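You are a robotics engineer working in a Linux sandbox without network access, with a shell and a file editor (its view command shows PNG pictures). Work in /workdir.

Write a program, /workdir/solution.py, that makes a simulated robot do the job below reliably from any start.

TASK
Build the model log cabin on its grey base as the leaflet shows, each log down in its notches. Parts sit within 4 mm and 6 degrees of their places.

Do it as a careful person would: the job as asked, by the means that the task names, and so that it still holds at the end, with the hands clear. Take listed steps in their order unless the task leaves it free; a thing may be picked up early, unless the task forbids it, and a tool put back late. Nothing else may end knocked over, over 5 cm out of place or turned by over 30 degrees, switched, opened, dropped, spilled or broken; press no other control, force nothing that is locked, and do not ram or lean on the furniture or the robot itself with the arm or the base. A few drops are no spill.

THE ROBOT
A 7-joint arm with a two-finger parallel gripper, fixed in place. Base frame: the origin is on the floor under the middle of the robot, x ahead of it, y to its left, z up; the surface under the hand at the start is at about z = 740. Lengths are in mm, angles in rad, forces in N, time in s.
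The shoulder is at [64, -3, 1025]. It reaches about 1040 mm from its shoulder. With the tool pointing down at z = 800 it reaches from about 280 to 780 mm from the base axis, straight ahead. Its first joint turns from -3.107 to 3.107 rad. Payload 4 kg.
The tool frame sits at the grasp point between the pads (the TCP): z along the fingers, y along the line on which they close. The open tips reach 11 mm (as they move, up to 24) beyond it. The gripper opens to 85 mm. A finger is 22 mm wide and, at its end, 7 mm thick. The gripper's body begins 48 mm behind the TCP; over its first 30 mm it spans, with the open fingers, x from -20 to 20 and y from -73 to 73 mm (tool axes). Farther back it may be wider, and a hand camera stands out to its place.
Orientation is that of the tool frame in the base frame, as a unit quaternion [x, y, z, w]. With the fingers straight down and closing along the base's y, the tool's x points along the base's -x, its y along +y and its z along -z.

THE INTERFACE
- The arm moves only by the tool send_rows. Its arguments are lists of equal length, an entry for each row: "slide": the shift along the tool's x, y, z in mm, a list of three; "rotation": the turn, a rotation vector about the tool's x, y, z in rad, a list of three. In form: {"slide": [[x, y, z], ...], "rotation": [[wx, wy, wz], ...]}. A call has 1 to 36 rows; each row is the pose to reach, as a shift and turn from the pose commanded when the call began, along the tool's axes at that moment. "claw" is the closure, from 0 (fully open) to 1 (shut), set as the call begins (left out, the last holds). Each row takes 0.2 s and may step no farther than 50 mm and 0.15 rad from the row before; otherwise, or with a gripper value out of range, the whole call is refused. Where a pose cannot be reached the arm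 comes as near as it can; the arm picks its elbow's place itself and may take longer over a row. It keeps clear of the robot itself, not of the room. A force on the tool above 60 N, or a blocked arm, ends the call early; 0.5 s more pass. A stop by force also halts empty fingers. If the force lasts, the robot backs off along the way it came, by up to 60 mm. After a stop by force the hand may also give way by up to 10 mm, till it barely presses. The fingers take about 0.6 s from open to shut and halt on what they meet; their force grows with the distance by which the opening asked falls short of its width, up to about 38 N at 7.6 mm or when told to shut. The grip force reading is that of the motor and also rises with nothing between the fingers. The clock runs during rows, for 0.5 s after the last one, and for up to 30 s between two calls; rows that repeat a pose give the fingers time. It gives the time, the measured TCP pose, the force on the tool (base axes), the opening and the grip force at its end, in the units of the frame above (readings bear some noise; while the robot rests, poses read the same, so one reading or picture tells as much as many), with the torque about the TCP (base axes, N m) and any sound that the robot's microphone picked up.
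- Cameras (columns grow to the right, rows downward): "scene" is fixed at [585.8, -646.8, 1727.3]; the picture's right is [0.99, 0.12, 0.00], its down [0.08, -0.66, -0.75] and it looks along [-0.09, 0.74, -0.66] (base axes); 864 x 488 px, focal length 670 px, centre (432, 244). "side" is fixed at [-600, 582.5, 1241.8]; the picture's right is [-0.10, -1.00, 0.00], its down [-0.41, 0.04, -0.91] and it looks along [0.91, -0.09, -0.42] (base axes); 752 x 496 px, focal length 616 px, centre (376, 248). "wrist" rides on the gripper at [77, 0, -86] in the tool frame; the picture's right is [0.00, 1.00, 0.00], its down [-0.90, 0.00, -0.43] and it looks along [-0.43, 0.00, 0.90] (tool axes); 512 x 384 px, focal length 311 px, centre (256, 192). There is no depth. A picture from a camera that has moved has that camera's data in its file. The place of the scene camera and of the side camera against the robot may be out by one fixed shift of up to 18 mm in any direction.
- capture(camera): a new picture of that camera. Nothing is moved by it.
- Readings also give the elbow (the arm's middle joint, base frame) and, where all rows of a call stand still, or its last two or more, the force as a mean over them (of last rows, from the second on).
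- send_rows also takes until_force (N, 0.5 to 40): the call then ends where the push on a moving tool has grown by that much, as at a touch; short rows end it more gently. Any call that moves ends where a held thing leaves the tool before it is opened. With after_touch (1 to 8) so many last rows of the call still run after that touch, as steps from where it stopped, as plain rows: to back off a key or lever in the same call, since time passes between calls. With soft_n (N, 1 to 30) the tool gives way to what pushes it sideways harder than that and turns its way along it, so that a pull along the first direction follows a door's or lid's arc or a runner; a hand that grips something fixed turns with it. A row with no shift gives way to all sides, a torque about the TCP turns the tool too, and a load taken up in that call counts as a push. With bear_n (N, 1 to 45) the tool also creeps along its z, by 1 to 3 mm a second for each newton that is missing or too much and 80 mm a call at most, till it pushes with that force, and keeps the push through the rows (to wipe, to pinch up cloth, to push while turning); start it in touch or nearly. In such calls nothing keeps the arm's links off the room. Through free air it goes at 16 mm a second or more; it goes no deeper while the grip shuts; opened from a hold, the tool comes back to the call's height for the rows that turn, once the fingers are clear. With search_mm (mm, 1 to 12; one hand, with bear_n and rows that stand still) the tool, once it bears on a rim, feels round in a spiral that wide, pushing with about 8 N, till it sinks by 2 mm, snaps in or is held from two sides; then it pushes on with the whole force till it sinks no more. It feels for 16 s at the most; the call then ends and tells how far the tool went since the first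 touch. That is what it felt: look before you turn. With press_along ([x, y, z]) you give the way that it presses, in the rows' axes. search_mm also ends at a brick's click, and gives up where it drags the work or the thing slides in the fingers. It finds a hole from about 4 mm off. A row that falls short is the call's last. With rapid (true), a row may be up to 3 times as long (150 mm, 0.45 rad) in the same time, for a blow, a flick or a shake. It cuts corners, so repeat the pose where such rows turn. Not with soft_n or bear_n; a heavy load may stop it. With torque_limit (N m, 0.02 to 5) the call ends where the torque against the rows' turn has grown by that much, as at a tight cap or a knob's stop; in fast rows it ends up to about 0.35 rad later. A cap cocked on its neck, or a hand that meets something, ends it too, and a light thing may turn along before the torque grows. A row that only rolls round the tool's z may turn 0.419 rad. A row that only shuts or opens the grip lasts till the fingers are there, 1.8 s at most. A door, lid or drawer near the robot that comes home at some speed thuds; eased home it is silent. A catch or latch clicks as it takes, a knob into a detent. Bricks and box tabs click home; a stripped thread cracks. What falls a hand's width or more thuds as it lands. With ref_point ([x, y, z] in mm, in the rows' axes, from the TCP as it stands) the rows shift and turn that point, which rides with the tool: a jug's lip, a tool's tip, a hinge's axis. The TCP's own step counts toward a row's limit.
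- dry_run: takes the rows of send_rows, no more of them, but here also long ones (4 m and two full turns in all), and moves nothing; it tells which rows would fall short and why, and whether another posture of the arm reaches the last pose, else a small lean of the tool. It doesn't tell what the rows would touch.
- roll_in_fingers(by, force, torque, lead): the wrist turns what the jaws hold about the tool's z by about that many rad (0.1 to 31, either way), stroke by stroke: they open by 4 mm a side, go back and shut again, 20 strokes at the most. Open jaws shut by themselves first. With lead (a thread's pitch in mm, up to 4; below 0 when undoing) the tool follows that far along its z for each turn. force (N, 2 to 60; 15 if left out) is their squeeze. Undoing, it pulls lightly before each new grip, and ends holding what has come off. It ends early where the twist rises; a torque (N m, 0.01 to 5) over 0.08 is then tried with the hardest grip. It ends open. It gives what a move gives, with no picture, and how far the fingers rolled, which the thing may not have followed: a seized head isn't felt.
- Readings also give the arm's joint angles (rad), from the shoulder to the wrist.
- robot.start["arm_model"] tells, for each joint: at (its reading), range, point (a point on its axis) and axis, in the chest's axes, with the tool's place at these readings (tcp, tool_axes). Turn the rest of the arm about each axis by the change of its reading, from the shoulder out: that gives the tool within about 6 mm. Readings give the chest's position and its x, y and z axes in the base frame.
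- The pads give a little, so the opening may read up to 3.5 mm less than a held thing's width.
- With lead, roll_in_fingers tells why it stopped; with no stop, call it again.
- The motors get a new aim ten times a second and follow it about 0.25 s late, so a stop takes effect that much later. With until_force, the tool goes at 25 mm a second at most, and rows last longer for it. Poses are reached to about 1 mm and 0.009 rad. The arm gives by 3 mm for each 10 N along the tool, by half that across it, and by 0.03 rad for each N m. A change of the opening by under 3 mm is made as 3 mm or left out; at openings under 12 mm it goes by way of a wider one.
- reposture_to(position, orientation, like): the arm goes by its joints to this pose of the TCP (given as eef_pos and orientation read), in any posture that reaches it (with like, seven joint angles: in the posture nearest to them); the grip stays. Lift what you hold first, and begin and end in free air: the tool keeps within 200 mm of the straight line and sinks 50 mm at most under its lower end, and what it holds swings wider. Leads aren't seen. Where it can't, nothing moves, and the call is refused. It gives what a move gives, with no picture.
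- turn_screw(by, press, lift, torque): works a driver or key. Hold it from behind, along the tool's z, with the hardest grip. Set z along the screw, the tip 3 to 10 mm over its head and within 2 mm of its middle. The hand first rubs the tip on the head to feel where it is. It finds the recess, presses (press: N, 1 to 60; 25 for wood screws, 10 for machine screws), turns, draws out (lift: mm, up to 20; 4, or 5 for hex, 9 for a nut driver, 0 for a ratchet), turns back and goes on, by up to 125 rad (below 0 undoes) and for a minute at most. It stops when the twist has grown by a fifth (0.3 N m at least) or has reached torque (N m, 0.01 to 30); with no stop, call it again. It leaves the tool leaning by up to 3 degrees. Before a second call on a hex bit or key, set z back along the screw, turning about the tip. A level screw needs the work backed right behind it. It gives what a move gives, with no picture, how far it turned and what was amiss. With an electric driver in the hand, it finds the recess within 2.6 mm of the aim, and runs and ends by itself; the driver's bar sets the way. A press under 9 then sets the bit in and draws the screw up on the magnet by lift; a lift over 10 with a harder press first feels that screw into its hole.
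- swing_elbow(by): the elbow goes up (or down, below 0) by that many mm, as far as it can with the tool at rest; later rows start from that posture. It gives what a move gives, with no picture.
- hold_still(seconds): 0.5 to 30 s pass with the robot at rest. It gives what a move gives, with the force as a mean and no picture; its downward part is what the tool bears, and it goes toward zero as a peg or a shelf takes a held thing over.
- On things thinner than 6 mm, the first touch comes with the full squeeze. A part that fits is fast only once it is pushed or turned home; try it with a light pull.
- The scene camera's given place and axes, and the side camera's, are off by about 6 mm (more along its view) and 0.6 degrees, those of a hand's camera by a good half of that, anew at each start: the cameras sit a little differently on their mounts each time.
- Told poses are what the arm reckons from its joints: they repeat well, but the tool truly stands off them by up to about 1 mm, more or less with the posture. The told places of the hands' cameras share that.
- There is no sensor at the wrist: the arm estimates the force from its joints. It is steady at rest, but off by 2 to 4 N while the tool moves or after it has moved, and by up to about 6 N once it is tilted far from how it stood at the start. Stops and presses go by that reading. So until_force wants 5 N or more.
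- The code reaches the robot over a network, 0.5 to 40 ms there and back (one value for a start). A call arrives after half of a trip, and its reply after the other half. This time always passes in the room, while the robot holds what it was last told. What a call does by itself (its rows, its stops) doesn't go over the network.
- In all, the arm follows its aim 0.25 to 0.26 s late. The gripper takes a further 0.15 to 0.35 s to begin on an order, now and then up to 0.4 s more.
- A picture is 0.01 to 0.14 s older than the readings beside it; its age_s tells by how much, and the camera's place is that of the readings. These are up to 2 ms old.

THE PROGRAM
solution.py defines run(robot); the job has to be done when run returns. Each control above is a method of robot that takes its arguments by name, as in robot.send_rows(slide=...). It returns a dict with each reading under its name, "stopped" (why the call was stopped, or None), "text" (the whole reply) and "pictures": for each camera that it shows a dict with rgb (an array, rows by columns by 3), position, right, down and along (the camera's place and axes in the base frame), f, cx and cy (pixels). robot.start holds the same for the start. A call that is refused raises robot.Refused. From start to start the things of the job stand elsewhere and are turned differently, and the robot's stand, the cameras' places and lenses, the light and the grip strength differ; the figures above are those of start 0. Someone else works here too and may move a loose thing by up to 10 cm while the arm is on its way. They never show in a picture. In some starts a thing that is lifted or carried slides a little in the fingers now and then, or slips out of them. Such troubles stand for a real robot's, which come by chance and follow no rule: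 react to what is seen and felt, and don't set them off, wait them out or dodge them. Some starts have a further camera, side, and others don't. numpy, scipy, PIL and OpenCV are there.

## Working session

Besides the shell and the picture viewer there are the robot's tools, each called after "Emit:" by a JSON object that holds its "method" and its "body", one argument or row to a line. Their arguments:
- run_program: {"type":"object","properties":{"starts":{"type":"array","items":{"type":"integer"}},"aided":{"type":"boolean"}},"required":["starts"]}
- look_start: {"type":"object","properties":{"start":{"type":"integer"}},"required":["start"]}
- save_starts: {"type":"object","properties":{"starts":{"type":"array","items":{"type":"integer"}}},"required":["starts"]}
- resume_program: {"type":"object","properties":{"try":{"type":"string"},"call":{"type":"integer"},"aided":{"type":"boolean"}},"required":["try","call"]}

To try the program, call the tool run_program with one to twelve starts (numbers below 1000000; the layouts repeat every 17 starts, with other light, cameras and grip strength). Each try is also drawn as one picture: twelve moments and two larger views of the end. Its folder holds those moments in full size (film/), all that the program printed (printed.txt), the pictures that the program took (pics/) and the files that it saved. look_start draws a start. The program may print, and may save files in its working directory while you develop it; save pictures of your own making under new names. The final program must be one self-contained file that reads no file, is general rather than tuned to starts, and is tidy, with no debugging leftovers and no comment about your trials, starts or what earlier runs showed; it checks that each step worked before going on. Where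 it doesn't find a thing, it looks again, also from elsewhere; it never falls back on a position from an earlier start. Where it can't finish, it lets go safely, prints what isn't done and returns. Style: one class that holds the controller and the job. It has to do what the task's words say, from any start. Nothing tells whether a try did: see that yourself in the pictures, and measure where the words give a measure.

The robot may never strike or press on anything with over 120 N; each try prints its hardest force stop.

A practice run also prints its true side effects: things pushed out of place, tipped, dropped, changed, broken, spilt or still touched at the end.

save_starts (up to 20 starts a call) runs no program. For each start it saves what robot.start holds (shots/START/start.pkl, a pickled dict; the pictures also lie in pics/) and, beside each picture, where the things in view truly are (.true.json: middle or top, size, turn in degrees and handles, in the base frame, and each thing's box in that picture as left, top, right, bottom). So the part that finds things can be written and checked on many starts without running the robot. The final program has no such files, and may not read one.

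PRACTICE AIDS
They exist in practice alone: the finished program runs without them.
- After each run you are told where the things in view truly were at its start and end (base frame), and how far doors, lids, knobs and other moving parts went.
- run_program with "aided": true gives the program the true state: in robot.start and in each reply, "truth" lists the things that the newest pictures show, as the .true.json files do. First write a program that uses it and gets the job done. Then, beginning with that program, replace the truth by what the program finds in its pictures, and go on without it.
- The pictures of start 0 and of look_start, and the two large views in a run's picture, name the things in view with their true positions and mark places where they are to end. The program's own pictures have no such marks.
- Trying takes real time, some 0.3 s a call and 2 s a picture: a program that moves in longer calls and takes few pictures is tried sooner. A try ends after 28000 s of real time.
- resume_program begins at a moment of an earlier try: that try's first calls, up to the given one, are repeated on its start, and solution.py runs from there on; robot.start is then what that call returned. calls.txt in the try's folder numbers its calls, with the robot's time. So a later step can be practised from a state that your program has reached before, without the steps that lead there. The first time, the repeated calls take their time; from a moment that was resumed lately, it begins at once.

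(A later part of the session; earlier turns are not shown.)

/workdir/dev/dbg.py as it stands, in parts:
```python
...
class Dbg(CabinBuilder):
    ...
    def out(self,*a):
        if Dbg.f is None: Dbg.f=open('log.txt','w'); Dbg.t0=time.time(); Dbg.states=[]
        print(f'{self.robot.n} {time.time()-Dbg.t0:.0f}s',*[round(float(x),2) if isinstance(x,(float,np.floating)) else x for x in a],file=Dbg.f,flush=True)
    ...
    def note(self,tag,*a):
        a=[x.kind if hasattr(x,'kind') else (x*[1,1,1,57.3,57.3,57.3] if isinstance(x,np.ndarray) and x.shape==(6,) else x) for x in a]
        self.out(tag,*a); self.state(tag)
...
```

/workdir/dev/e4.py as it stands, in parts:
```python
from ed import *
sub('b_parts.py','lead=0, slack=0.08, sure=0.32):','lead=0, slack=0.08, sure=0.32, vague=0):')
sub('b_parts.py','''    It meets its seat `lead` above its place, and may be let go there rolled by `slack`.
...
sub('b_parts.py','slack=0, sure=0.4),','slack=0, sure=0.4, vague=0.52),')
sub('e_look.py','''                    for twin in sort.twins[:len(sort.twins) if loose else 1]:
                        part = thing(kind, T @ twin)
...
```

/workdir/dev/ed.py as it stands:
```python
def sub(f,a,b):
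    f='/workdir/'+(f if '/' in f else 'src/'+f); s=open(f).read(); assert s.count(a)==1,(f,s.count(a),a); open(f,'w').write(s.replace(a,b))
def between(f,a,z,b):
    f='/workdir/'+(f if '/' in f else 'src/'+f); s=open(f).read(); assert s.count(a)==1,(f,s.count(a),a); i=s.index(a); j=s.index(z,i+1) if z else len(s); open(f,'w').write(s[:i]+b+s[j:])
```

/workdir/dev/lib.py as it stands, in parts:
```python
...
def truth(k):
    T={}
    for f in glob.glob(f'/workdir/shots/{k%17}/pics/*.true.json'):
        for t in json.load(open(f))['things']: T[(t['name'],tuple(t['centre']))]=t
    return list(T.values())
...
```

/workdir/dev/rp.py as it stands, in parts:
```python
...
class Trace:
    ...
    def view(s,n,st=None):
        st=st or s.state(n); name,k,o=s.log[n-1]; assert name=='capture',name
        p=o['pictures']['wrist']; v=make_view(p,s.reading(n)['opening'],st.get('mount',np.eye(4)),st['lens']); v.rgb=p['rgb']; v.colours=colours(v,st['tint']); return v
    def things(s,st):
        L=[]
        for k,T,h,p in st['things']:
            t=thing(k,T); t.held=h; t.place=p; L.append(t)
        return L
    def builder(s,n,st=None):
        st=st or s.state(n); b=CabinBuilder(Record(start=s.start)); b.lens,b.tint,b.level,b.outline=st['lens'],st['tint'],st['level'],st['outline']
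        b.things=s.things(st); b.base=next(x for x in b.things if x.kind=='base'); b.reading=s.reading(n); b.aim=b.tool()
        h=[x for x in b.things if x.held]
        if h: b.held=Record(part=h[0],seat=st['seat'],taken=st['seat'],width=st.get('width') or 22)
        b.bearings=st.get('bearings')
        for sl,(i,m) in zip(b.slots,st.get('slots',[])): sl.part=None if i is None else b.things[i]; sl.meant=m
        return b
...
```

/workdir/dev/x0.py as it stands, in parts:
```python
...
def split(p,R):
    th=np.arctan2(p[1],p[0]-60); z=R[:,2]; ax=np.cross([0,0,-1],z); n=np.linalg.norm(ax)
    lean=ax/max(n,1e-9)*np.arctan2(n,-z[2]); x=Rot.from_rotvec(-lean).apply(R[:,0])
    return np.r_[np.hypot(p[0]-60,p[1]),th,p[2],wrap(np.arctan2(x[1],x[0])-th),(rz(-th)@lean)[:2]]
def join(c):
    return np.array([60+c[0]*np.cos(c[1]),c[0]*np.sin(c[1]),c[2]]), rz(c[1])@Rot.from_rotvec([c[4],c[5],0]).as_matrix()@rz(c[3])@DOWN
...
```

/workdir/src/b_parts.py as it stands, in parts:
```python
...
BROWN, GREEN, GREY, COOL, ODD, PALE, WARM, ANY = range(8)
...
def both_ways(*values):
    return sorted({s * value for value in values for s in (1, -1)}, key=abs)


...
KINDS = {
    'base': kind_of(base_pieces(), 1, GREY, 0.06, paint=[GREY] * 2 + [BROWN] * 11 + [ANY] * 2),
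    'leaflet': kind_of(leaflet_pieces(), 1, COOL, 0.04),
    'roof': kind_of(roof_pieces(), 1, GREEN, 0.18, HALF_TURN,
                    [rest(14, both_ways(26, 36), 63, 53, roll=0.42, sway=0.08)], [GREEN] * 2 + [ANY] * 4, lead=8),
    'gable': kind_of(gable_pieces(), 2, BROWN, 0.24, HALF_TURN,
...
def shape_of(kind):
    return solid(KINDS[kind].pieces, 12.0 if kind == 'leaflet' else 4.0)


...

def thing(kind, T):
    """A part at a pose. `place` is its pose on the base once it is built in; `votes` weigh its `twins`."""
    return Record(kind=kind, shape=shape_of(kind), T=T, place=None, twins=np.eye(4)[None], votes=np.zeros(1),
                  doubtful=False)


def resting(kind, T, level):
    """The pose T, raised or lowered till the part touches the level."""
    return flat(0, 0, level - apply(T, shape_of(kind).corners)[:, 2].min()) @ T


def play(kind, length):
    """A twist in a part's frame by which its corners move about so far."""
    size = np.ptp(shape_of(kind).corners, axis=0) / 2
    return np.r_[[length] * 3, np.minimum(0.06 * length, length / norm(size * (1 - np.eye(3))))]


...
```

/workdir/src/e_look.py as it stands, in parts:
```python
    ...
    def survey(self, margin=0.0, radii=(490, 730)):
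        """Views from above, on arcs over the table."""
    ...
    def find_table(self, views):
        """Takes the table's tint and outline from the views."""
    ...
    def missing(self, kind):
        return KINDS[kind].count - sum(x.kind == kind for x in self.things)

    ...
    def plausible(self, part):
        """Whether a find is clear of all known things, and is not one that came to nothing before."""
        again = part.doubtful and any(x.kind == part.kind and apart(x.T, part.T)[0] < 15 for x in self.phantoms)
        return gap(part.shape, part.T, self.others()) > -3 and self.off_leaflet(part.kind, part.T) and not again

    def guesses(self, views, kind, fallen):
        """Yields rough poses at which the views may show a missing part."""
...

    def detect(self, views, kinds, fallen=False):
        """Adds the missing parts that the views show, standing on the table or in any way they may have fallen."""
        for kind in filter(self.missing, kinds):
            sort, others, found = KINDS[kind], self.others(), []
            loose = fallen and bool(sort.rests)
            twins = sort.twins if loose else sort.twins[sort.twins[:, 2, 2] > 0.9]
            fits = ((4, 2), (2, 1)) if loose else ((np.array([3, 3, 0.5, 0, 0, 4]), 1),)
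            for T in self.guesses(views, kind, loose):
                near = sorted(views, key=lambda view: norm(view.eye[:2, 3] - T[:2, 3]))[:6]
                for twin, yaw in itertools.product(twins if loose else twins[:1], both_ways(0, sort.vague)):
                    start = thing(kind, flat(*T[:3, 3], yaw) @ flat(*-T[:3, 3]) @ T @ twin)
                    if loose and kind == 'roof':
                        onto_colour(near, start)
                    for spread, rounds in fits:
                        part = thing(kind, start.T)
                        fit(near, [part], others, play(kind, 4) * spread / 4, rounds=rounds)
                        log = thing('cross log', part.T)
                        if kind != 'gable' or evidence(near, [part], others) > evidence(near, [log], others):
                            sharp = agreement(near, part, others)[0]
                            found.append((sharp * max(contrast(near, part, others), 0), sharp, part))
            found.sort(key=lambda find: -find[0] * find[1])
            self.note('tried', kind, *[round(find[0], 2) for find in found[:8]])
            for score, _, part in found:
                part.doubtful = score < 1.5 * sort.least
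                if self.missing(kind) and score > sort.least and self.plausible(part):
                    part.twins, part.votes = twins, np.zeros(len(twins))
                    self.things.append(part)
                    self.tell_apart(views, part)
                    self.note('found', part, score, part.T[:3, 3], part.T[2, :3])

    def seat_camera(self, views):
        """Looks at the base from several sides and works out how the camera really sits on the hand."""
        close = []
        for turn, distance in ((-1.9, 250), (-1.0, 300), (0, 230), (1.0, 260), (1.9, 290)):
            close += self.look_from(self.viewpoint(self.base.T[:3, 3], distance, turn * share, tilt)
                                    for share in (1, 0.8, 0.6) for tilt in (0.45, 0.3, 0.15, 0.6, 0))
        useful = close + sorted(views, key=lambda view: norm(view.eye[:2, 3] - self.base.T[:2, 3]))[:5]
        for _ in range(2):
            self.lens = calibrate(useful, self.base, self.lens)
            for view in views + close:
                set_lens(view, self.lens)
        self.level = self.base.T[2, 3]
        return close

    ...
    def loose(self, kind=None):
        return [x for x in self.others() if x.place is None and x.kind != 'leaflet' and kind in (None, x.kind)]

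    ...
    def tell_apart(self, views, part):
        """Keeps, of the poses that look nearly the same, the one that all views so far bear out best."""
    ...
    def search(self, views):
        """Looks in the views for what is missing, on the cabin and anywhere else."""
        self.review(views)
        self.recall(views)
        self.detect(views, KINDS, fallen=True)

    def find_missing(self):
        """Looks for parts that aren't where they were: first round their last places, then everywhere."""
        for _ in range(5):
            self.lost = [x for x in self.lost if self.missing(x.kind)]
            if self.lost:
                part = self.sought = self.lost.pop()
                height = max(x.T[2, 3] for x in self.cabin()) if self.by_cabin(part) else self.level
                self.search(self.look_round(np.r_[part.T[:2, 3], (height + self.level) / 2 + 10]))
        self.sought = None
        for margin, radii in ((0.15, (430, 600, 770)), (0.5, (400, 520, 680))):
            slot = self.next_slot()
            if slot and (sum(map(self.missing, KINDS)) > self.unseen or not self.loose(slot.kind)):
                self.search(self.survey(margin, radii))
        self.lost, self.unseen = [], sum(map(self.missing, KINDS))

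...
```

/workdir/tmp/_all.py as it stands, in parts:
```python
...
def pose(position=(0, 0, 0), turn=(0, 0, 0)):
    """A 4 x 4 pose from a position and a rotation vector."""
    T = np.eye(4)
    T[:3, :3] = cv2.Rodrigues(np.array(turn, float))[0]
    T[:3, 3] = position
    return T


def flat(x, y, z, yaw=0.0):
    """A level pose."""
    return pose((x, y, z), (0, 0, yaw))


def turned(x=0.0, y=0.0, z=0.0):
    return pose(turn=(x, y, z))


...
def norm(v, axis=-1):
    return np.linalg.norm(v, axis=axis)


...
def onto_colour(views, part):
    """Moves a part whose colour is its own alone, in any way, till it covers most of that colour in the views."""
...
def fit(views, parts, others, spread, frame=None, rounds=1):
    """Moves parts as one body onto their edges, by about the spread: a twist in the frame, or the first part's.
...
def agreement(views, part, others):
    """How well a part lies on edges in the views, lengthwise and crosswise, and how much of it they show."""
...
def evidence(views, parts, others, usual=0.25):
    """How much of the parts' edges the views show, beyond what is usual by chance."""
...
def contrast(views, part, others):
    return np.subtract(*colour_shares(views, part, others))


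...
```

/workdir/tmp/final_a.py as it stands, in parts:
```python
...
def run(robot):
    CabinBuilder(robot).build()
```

View /workdir/tmp/o.png

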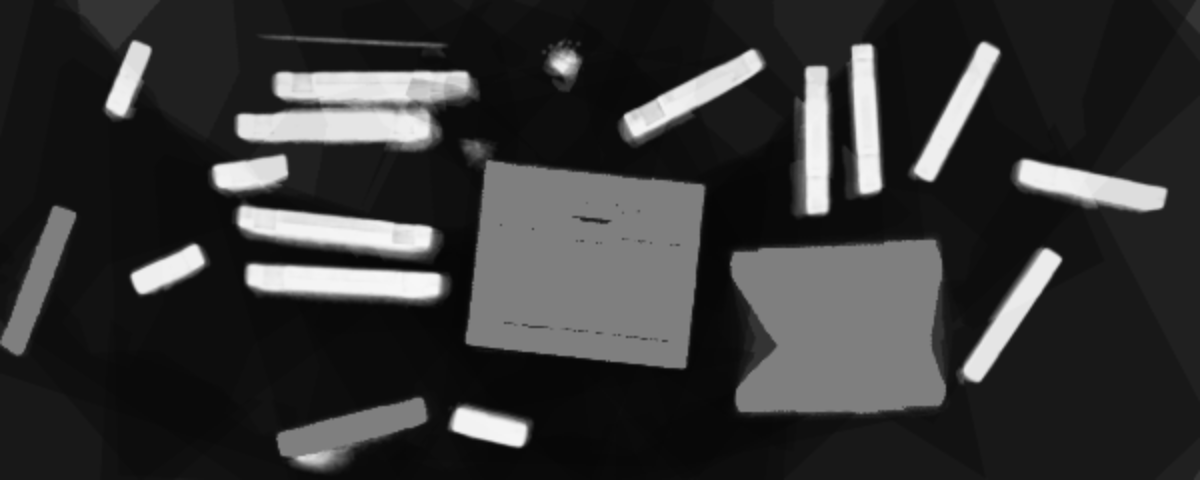

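```bash
cd /workdir/dev; python - <<'E'
from ed import *
between('e_look.py','    def detect(self','    def seat_camera(self','''    def finds(self, views, kind, fallen):
        """Fits a missing part at each guess, and scores it by edges and colours; from 1 on it counts as seen."""
        sort, others, found = KINDS[kind], self.others(), []
        fallen = fallen and bool(sort.rests)
        twins = sort.twins if fallen else sort.twins[sort.twins[:, 2, 2] > 0.9]
        spread = play(kind, 4) * (1 if fallen else (1.5, 1.5, 0.12, 0, 0, 1.5))
        for T in self.guesses(views, kind, fallen):
            near = sorted(views, key=lambda view: norm(view.eye[:2, 3] - T[:2, 3]))[:6]
            for twin, yaw in itertools.product(twins if fallen else twins[:1], both_ways(0, sort.vague)):
                start = thing(kind, flat(*T[:3, 3], yaw) @ flat(*-T[:3, 3]) @ T @ twin)
                if fallen and kind == 'roof':
                    onto_colour(near, start)
                for rounds in (1, 2):
                    part = thing(kind, start.T, twins)
                    fit(near, [part], others, spread * rounds / 2, rounds=rounds)
                    log = thing('cross log', part.T)
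                    if kind != 'gable' or evidence(near, [part], others) > evidence(near, [log], others):
                        sharp = agreement(near, part, others)[0]
                        score = sharp * contrast(near, part, others) / sort.least
                        found.append(Record(part=part, score=score, rank=score * sharp))
        self.note('tried', kind, *[round(x.score, 1) for x in sorted(found, key=lambda find: -find.rank)[:16:2]])
        return found

    def accept(self, views, finds, least):
        """Adds the best finds to the known things, as long as their kinds are missing."""
        for find in sorted(finds, key=lambda find: -find.rank):
            find.part.doubtful = find.score < 1.5
            if find.score > least and self.missing(find.part.kind) and self.plausible(find.part):
                self.things.append(find.part)
                self.tell_apart(views, find.part)
                self.note('found', find.part, find.score, find.part.T[:3, 3], find.part.T[2, :3])

    def detect(self, views, kinds, fallen=False):
        """Adds the missing parts that the views show, standing on the table or in any way they may have fallen.

        Where several kinds share a colour, the sure finds go first, and then the doubtful ones of all compete.
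        """
        for _, group in itertools.groupby(kinds, key=lambda kind: KINDS[kind].colour):
            wanted = list(filter(self.missing, group))
            for kind in wanted if len(wanted) > 1 else ():
                self.accept(views, self.finds(views, kind, fallen), 1.5)
            self.accept(views, sum((self.finds(views, kind, fallen) for kind in filter(self.missing, wanted)), []), 1)

''')
between('b_parts.py','def thing(kind, T):','def resting(','''def thing(kind, T, twins=(turned(),)):
    """A part at a pose. `place` is its pose on the base once it is built in; `votes` weigh its `twins`."""
    return Record(kind=kind, shape=shape_of(kind), T=T, place=None, twins=np.array(twins), votes=np.zeros(len(twins)),
                  doubtful=False)


''')
sub('e_look.py','''                self.search(self.survey(margin, radii))
''','''                views = self.survey(margin, radii)
                self.things = [x for x in self.things if not (x.doubtful and KINDS[x.kind].colour == BROWN)]
                self.search(views)
''')
E
grep -n "doubtful" ../src/*.py | cut -c1-150
cat > t46.py <<'E'
from rp import *
from multiprocessing import Pool
def one(run):
    t=Trace(run); st=[s for s in t.states if s['tag']=='tried']; n0=st[0]['n']; st=[s for s in st if s['n']>n0][0]; n=st['n']
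    b=t.builder(n,st); b.things=[b.base]; out=[]; t0=time.time()
    views=[t.view(i,st) for i in range(2,n+1) if t.log[i-1][0]=='capture' and 'wrist' in t.log[i-1][2]['pictures']]
    b.find_table(views)
    b.note=lambda *a: out.append(a)
    b.detect(views,KINDS)
    T=[x for x in truth(int(run.split('start')[1])) if 'log' in x['name'] or 'door' in x['name']]
    far=max(min([norm(np.array(x['centre'][:2])-y.T[:2,3]) for y in b.things if y.kind in x['name']] or [999]) for x in T)
    low={}
    for a in out:
        if a[0]=='found': low[a[1].kind]=min(low.get(a[1].kind,9),a[2])
    return f"{run} {len(b.things)} far {far:.1f} t {time.time()-t0:.0f} "+' '.join(f"{k[:4]} {v:.1f}" for k,v in low.items())
if __name__=='__main__':
    [print(r,flush=True) for r in Pool(2).imap(one,sys.argv[1:])]
E
timeout 570 python t46.py 027_start{110,102,106,111,113,116,117,118} 026_start{10,2,3,6,7,12}
```

```text
../src/b_parts.py:146:                  doubtful=False)
../src/e_look.py:93:        again = part.doubtful and any(x.kind == part.kind and apart(x.T, part.T)[0] < 15 for x in self.phantoms)
../src/e_look.py:132:            find.part.doubtful = find.score < 1.5
../src/e_look.py:141:        Where several kinds share a colour, the sure finds go first, and then the doubtful ones of all compete.
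../src/e_look.py:204:        if part.doubtful:
../src/e_look.py:242:            if there and part is target and part.doubtful:
../src/e_look.py:244:                part.doubtful = not there
../src/e_look.py:275:                self.things = [x for x in self.things if not (x.doubtful and KINDS[x.kind].colour == BROWN)]
027_start110 22 far 2.0 t 54 leaf 3.0 roof 2.9 gabl 2.0 long 1.5 cros 2.0 shor 2.0 beam 1.4 door 1.7 chim 1.8
027_start102 22 far 1.3 t 50 leaf 3.2 roof 3.2 gabl 2.2 long 2.1 cros 2.3 shor 2.2 beam 1.7 door 2.7 chim 2.8
027_start106 22 far 1.1 t 48 leaf 3.0 roof 3.0 gabl 1.9 long 2.1 cros 2.3 shor 2.2 beam 2.4 door 2.7 chim 2.4
027_start111 22 far 1.5 t 48 leaf 4.7 roof 2.4 gabl 2.1 long 2.0 cros 2.5 shor 2.3 beam 1.6 door 2.0 chim 2.8
027_start113 22 far 1.9 t 52 leaf 3.2 roof 3.2 gabl 1.8 long 2.1 cros 2.4 shor 2.3 beam 1.5 door 1.8 chim 2.6
027_start116 22 far 1.9 t 58 leaf 4.8 roof 3.5 gabl 2.5 long 2.2 cros 2.3 shor 2.0 beam 2.1 door 2.0 chim 2.2
027_start117 22 far 1.9 t 54 leaf 3.3 roof 3.3 gabl 1.9 long 1.7 cros 2.2 shor 1.9 beam 2.0 door 2.2 chim 1.9
027_start118 22 far 1.6 t 47 leaf 4.6 roof 2.6 gabl 2.1 long 2.1 cros 2.1 shor 2.0 beam 2.3 door 2.3 chim 2.0
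026_start10 22 far 1.3 t 56 leaf 3.2 roof 2.8 gabl 1.8 long 1.9 cros 2.1 shor 2.0 beam 2.2 door 2.3 chim 2.1
026_start2 22 far 2.2 t 55 leaf 2.4 roof 2.7 gabl 1.9 long 2.2 cros 2.0 shor 1.9 beam 2.0 door 1.9 chim 2.3
026_start3 22 far 2.1 t 52 leaf 4.6 roof 2.5 gabl 2.4 long 2.3 cros 2.3 shor 2.2 beam 2.5 door 2.2 chim 2.6
026_start6 22 far 1.6 t 49 leaf 3.0 roof 3.1 gabl 1.7 long 1.8 cros 2.1 shor 2.1 beam 1.8 door 2.3 chim 2.2
026_start7 22 far 1.7 t 49 leaf 3.4 roof 3.3 gabl 2.3 long 2.3 cros 2.2 shor 2.3 beam 1.8 door 2.4 chim 2.4
026_start12 22 far 1.3 t 49 leaf 5.3 roof 3.5 gabl 2.4 long 2.2 cros 2.3 shor 2.0 beam 2.3 door 2.5 chim 2.0
```

```bash
cd /workdir/dev; python - <<'E'
from ed import *
sub('e_look.py','''self.things = [x for x in self.things if not (x.doubtful and KINDS[x.kind].colour == BROWN)]''','''self.things = self.others(*(x for x in self.loose() if x.doubtful and KINDS[x.kind].colour == BROWN))''')
E
awk '$1>=404 && $1<=446 || $1>=488' ../runs/027_start117/log.txt | grep -v -E 'elbow|tried' | cut -c1-130; python rp.py 027_start117 1.2 430 433 435 498
```

```text
404 729s  cabin [-0.38 -0.34  0.11 -0.06 -0.04  0.03] 0.45 5104
404 729s sits beam 0.53 [-0.28  0.3  -0.08  1.04  0.14  0.14] 0.42
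404 730s sits long log 0.55 [-0.07 -0.24  0.38 -0.23  0.03  0.17] 0.48
404 730s grip roof True 0.07 0.0 24
410 735s    send None err [-0.28  0.55 -0.31  0.02  0.18  0.03] F [-1.0, 0.4, 0.2] open 14.0
412 736s  held 0.61 [-0.27  0.04  0.03  0.02 -0.01  0.01]
414 740s  held 0.63 [-0.03  0.   -0.03  0.01 -0.02 -0.01]
414 740s  cabin [0. 0. 0. 0. 0. 0.] 0.0 0
416 741s  held 0.62 [-0.02  0.   -0.01  0.01 -0.01 -0.01]
416 741s  cabin [0. 0. 0. 0. 0. 0.] 0.0 0
418 743s  held 0.62 [-0.09  0.05  0.03  0.06  0.04  0.01]
418 743s  down 0.0 0.0 0.54 0.63 0.97
421 744s  cabin [0. 0. 0. 0. 0. 0.] 0.0 0
421 744s sits roof 0.68 [-0.54  0.31  0.11 -0.01  0.31  0.25] 0.69
421 745s grip chimney True 0.2 0.0 32
427 749s    send None err [ 0.32  0.05  0.15 -0.02 -0.34  0.  ] F [-2.0, 0.8, 1.1] open 22.0
429 750s  held 0.79 [ 0.01  0.54 -0.64  0.58  0.09 -0.01]
431 754s  held 0.78 [ 0.01 -0.03  0.    0.   -0.01 -0.  ]
431 754s  cabin [ 0.03  0.26  0.14 -0.01  0.03  0.01] 0.69 185
433 756s  held 0.71 [ 0.01 -0.02 -0.01  0.   -0.01 -0.  ]
433 757s  cabin [-0.1  -0.13  0.09 -0.01  0.03  0.01] 0.71 176
434 760s    send stopped in row 6: the force on the tool chang err [-0.59 -0.26 -9.34 -0.04  0.29 -0.05] F [-0.6, -0.5, 0.4] open 
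435 760s  held 0.75 [ 0.02 -0.02 -0.    0.   -0.02  0.  ]
435 760s  down 0.0 0.0 9.13 9.12 9.19
438 763s  held 0.73 [ 0.01 -0.   -0.    0.01 -0.   -0.  ]
438 764s  cabin [-0.12 -0.02  0.04 -0.    0.03  0.  ] 0.71 176
439 767s    send stopped in row 6: the force on the tool chang err [-0.18 -0.53 -9.    0.07  0.28 -0.04] F [-2.6, 0.0, 1.5] open 2
440 767s  held 0.64 [ 0.04  0.24  0.05 -0.01 -0.03 -0.  ]
440 767s  down 1.1 0.0 9.03 9.07 9.15
443 770s  held 0.69 [ 0.01  0.09  0.02 -0.01 -0.01  0.  ]
443 770s  cabin [-0.15 -0.01  0.1  -0.    0.03 -0.  ] 0.71 179
444 773s    send stopped in row 6: the force on the tool chang err [-0.27  0.17 -9.28  0.28 -0.17  0.05] F [-1.3, -0.2, 1.8] open 
445 774s  held 0.73 [ 0.01  0.24  0.05 -0.01  0.    0.  ]
445 774s  down -1.1 0.0 9.15 9.19 9.27
488 829s  held 0.66 [ 0.01  0.2   0.05 -0.02 -0.01  0.  ]
488 830s  cabin [-0.08  0.17 -0.07 -0.01  0.03 -0.02] 0.73 176
489 832s    send stopped in row 6: the force on the tool chang err [-0.48  0.25 -8.78 -0.04  0.31  0.04] F [-0.5, 0.5, -0.3] open 
490 833s  held 0.63 [ 0.04  0.26  0.06 -0.01 -0.02 -0.  ]
490 833s  down 2.2 1.2 9.11 9.11 9.19
493 835s  held 0.69 [ 0.02  0.23  0.06 -0.02 -0.02 -0.  ]
493 836s  cabin [ 0.17 -0.19  0.06  0.    0.05  0.02] 0.73 177
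495 839s  held 0.75 [-0.    0.31  0.06  0.    0.    0.  ]
495 839s  down 2.2 -1.2 -0.89 -0.89 -0.84
498 842s  cabin [-0.02 -0.2   0.08  0.01  0.02 -0.04] 0.71 214
498 843s sits chimney 0.61 [ 0.24 -0.   -0.02  0.54 -0.15  0.64] 0.16
499 843s end [ 1.76  2.83 -5.67  1.73  3.5   5.8 ] 739.16 811.3 []Traceback (most recent call last):
  File "/workdir/dev/rp.py", line 33, in <module>
    t=Trace(sys.argv[1]); ims=[t.draw(int(n),float(sys.argv[2])) for n in sys.argv[3:]]
                               ~~~~~~^^^^^^^^^^^^^^^^^^^^^^^^^^^
  File "/workdir/dev/rp.py", line 30, in draw
    st=st or s.state(n); v=s.view(n,st); L=s.things(st)
                           ~~~~~~^^^^^^
  File "/workdir/dev/rp.py", line 14, in view
    st=st or s.state(n); name,k,o=s.log[n-1]; assert name=='capture',name
                                                     ^^^^^^^^^^^^^^^
AssertionError: send_rows
```

View /workdir/tmp/o.png

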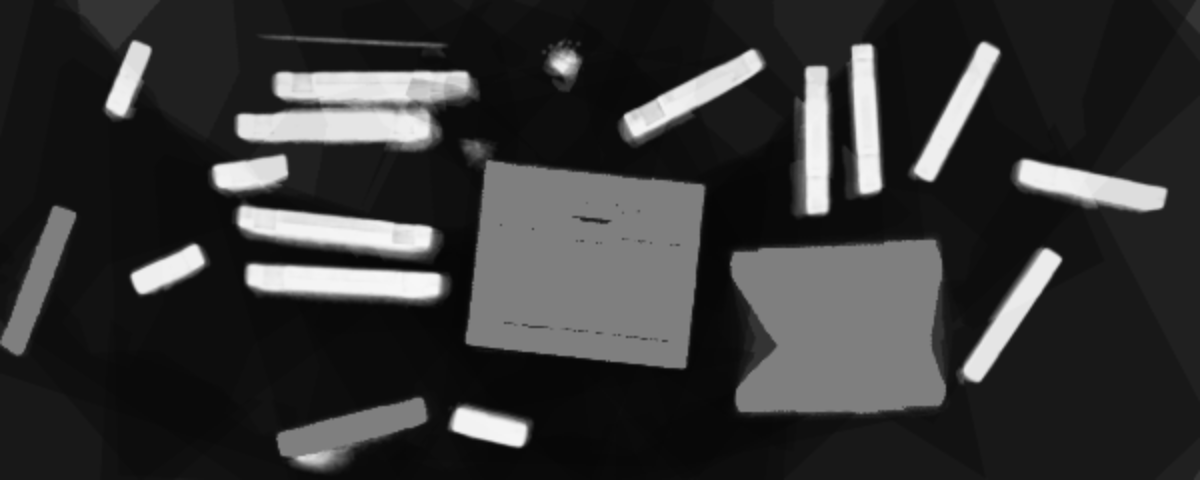

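```bash
cd /workdir && ls && cat build.sh && wc -l src/* && ls runs 2>/dev/null | tail -20
```

```text
__pycache__
build.sh
dev
pics
res.sh
runs
shots
solution.py
src
start0
tmp
#!/bin/bash
cd /workdir
if [ -n "$1" ]; then cat src/[a-y]_*.py "$@" > solution.py; else cat src/[a-z]_*.py | grep -v 'self\.note(' > solution.py; fi
python -m py_compile solution.py && wc -l solution.py
  163 src/a_geo.py
  235 src/b_parts.py
  437 src/c_vision.py
  203 src/d_motion.py
  381 src/e_look.py
  129 src/f_plan.py
  210 src/g_job.py
    4 src/z_run.py
 1762 total
023_start1
023_start10
023_start13
023_start5
024_start30
025_start30
026_start10
026_start12
026_start2
026_start3
026_start6
026_start7
027_start102
027_start106
027_start110
027_start111
027_start113
027_start116
027_start117
027_start118
```

```bash
cd /workdir && cat src/g_job.py
```

```text
    # ------------------------------------------------------------ handling

    def holding(self):
        """Whether the fingers still have the part; if not, it is given up for lost and the hand is drawn up."""
        if not self.held or self.reading['opening'] > self.held.width - 5:
            return bool(self.held)
        part = self.held.part
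        part.T, self.held = self.tool() @ self.held.seat, None
        self.shaken = self.shaken or self.by_cabin(part)
        self.forget(part)
        self.rise(70)
        return False

    def grasp(self, grip):
        """Goes down on a part, with two looks on the way, and shuts the fingers. Returns how it sits then, or None."""
        part = grip.part
        planned = part.T @ grip.take
        for back in (38, 0):
            self.review([self.look()], part)
            tool = part.T @ grip.take
            if self.lost or apart(tool, planned)[0] > 5 or apart(tool, planned)[1] > 0.2:
                return None
            self.send(self.path([tool @ pose((0, 0, -back))], 10), touching=not back, until_force=8)
        if (inv(tool) @ self.tool())[2, 3] > -3.5:
            if self.adrift:
                self.send(self.path([self.tool() @ pose((0, 0, -2))]))
            self.fingers(0)
            if abs(self.reading['opening'] - grip.width) < 4.5:
                return inv(grip.held @ untwist(twist(inv(tool) @ self.tool()) * (1, 0, 1, 0, 1, 0)))
            self.fingers(grip.opening)
        self.forget(part)
        return None

    def pick(self, grip):
        """Takes a part and lifts it. Tells whether it is in the hand."""
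        above = grip.part.T @ grip.take @ pose((0, 0, -70))
        if self.travel(above, grip.opening):
            return False
        seat = self.grasp(grip)
        if seat is None:
            self.send(self.path([above]))
            return False
        self.held, start = Record(part=grip.part, width=grip.width, seat=seat, taken=seat), self.aim
        self.rise(35)
        if self.holding() and self.see_held(self.look(), apart(grip.held, grip.take)[1]) < 0.18:
            self.feel([start], 8)
            self.release(grip.opening)
            self.forget(grip.part)
        return self.held is not None

    def release(self, opening):
        """Lets go, backs away and returns the view from there."""
        self.held.part.T, self.held = self.tool() @ self.held.seat, None
        self.fingers(opening)
        self.send(self.path([self.aim @ pose((0, 0, -25)), self.aim @ pose((0, 0, -70))], 20))
        return self.look()

    def over(self, slot, way, offset, height):
        """The tool pose that holds the part over a place, a little beside it."""
        return flat(0, 0, height) @ self.goal(slot) @ flat(*offset, 0) @ way.against @ inv(self.held.seat)

    def check(self, slot):
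        """Looks at the held part and at the cabin below it. Tells whether both are as they should be."""
        if not self.holding():
            return False
        view = self.look()
        if self.see_held(view) < 0.15:
            return False
        self.shaken = not self.see_cabin([view], slot.step - 1)
        return not self.shaken

    def put(self, slot):
        """Sets the held part down in a place, with fresh looks on the way; where it sticks, a little beside.

        Returns the view after letting go, or None.
        """
        part, lead, bumps = self.held.part, KINDS[slot.kind].lead, 0
        way = self.set_down(part, inv(self.held.seat), self.held.width, self.goal(slot))
        if not way:
            return None
        if self.travel(self.over(slot, way, (0, 0), lead + 25)) or not self.check(slot):
            self.shaken = self.holding() or self.shaken
            return None
        for offset in sorted(itertools.product(both_ways(0, 1.1, 2.2), both_ways(0, 1.2)), key=norm):
            opening, tight = self.room(self.over(slot, way, (0, 0), 0), self.held.width, self.others())
            if np.isinf(tight) or bumps > 2:
                break
            self.send(self.path([self.over(slot, way, offset, lead + 3)], 15), until_force=10)
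            if not self.check(slot):
                break
            tool = self.over(slot, way, offset, 0)
            self.feel([flat(0, 0, lead + 1.5) @ tool, tool], 5)
            if not self.holding():
                return None
            target = tool @ self.held.seat
            self.see_held(self.look())
            high = (apply(part.T, part.shape.corners) - apply(target, part.shape.corners))[:, 2]
            self.note(' down', *map(float, offset), self.tool()[2, 3] - tool[2, 3], high.mean(), high.max())
            if self.tool()[2, 3] - tool[2, 3] < 1.5 or (high.mean() < 3 and high.max() < 4.8):
                return self.release(opening)
            bumps += high.mean() > lead + 2.5
            self.rise(max(lead + 3 - high.mean(), 3))
        self.rise(lead + 20)
        self.shaken = True
        return None

    def put_aside(self, slot):
        """Sets the held part down on a free spot of the table."""
        part = self.held.part
        spot, opening = self.free_spot(slot)
        self.travel(flat(0, 0, 20) @ spot @ inv(self.held.seat))
        if self.holding():
            self.see_held(self.look())
            self.feel([spot @ inv(self.held.seat)], 8)
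        if self.holding():
            view = self.release(opening)
            part.T = resting(part.kind, spot, self.level)
            refit([view], [part], self.others(part), (1, 1, 0, 0, 0, 0.01), (3, 3, 0.5, 0.08, 0, 0.03),
                  flat(*part.T[:3, 3], yaw_of(part.T)))
            part.T = resting(part.kind, part.T, self.level)
            part.twins = KINDS[part.kind].twins
            part.votes = np.zeros(len(part.twins))
            if not self.confirm([view], part):
                self.forget(part)

    def shove(self, part):
        """Slides a part that can't be grasped to where it can. Tells whether there was a way."""
        stroke = self.plan_shove(part)
        if stroke:
            tools, opening = stroke
            if not self.travel(flat(0, 0, 20) @ tools[0], opening):
                self.feel(tools[:1], 8)
            if apart(self.aim, tools[0])[0] < 4:
                self.send(self.path(tools[1:], 10, False), touching=True, until_force=15)
            way = (tools[-1] - tools[0])[:3, 3] * (1, 1, 0)
            part.T = flat(*(self.aim[:2, 3] - tools[0][:2, 3]), 0) @ part.T
            self.send(self.path([flat(*(-5 * way / norm(way))) @ self.aim]))
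            self.rise(40)
            self.forget(part)
        return bool(stroke)

    def in_the_way(self):
        """The uppermost loose part that touches the cabin or lies on another part, or None."""
        strays = [x for x in self.loose() if self.by_cabin(x, 4) or gap(x.shape, x.T, self.others(x)) < 4
                  and (lowest(x.shape, x.T) > self.level + 4 or 0.06 < abs(x.T[2, 0]) < 0.99)]
        return max(strays, key=lambda x: apply(x.T, x.shape.corners)[:, 2].max(), default=None)

    def perches(self, slot):
        """Where a level hand can stand a fallen gable up: on the ends of the top logs, beside a free place."""
        return [Record(kind='gable', step=slot.step, place=flat(19 * np.sign(x.place[0, 3]), 0, 5.5) @ x.place)
                for x in self.slots if x.kind == slot.kind == 'gable' and not x.part]

    def choose_move(self, parts, slot):
        """The grip for one of the parts and the place that it is to go to, which is None for the table."""
        if parts[0].kind == slot.kind:
            fallen = [part for part in parts if abs(part.T[2, 2]) < 0.7]
            moves = [(self.choose_grip(fallen, self.goal(perch)), perch) for perch in self.perches(slot)]
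            if not any(grip for grip, _ in moves):
                moves = [(self.choose_grip(parts, self.goal(slot), 4 + 2 * slot.tries), slot)]
            if any(grip for grip, _ in moves):
                return min((move for move in moves if move[0]), key=lambda move: move[0].cost)
        return self.choose_grip(parts, None), None

    def work_on(self, slot):
        """Makes one move toward filling a place: puts a part there, or first where it can be taken better."""
        stray, goal = self.in_the_way(), self.goal(slot)
        parts = [stray] if stray else sorted(self.loose(slot.kind), key=lambda x: norm(x.T[:2, 3] - goal[:2, 3]))
        if not parts:
            raise RuntimeError(f'no {slot.kind} is to be found')
        on_cabin = bool(stray) and self.by_cabin(stray, 4)
        grip, place = (self.choose_grip(parts, None), None) if on_cabin else self.choose_move(parts, slot)
        self.note('grip', parts[0], place is slot or bool(place) and 'PERCH', grip and grip.cost, grip and apart(grip.take, grip.held)[1], grip and grip.opening)
        if not grip:
            if not any(map(self.shove, parts)):
                raise RuntimeError(f'the {parts[0].kind} cannot be grasped')
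        elif self.pick(grip):
            view = place and apart(inv(grip.held), self.held.seat)[0] < 9 and self.put(place)
            if view and not (self.adopt([view], grip.part, slot) if place is slot else self.confirm([view], grip.part)):
                self.forget(grip.part)
            if self.holding():
                self.put_aside(slot)
            self.shaken = self.shaken or on_cabin

    def let_go(self):
        """Leaves what the hand holds on whatever is below, and takes the hand clear."""
        if self.held:
            self.feel([flat(0, 0, -self.height(self.aim)) @ self.aim], 10)
            self.release(self.held.width + 8)
        self.rise(60)

    def build(self):
        """Does the whole job, or as much as can be done, and ends with the hand clear."""
        try:
            self.take_stock()
            while slot := self.next_slot():
                slot.tries += 1
                if slot.tries > 14:
                    raise RuntimeError(f'the {slot.kind} does not go into its place')
                self.find_missing()
                if self.shaken:
                    self.inspect()
                elif slot is self.next_slot():
                    self.work_on(slot)
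            print('The cabin is built.')
        except Exception as why:
            left = [f'{slot.kind} (step {slot.step})' for slot in self.slots if not slot.part]
            print(f'Not finished: {why}. Not in place: {", ".join(left)}.')
        with suppress(self.robot.Refused):
            self.let_go()
```

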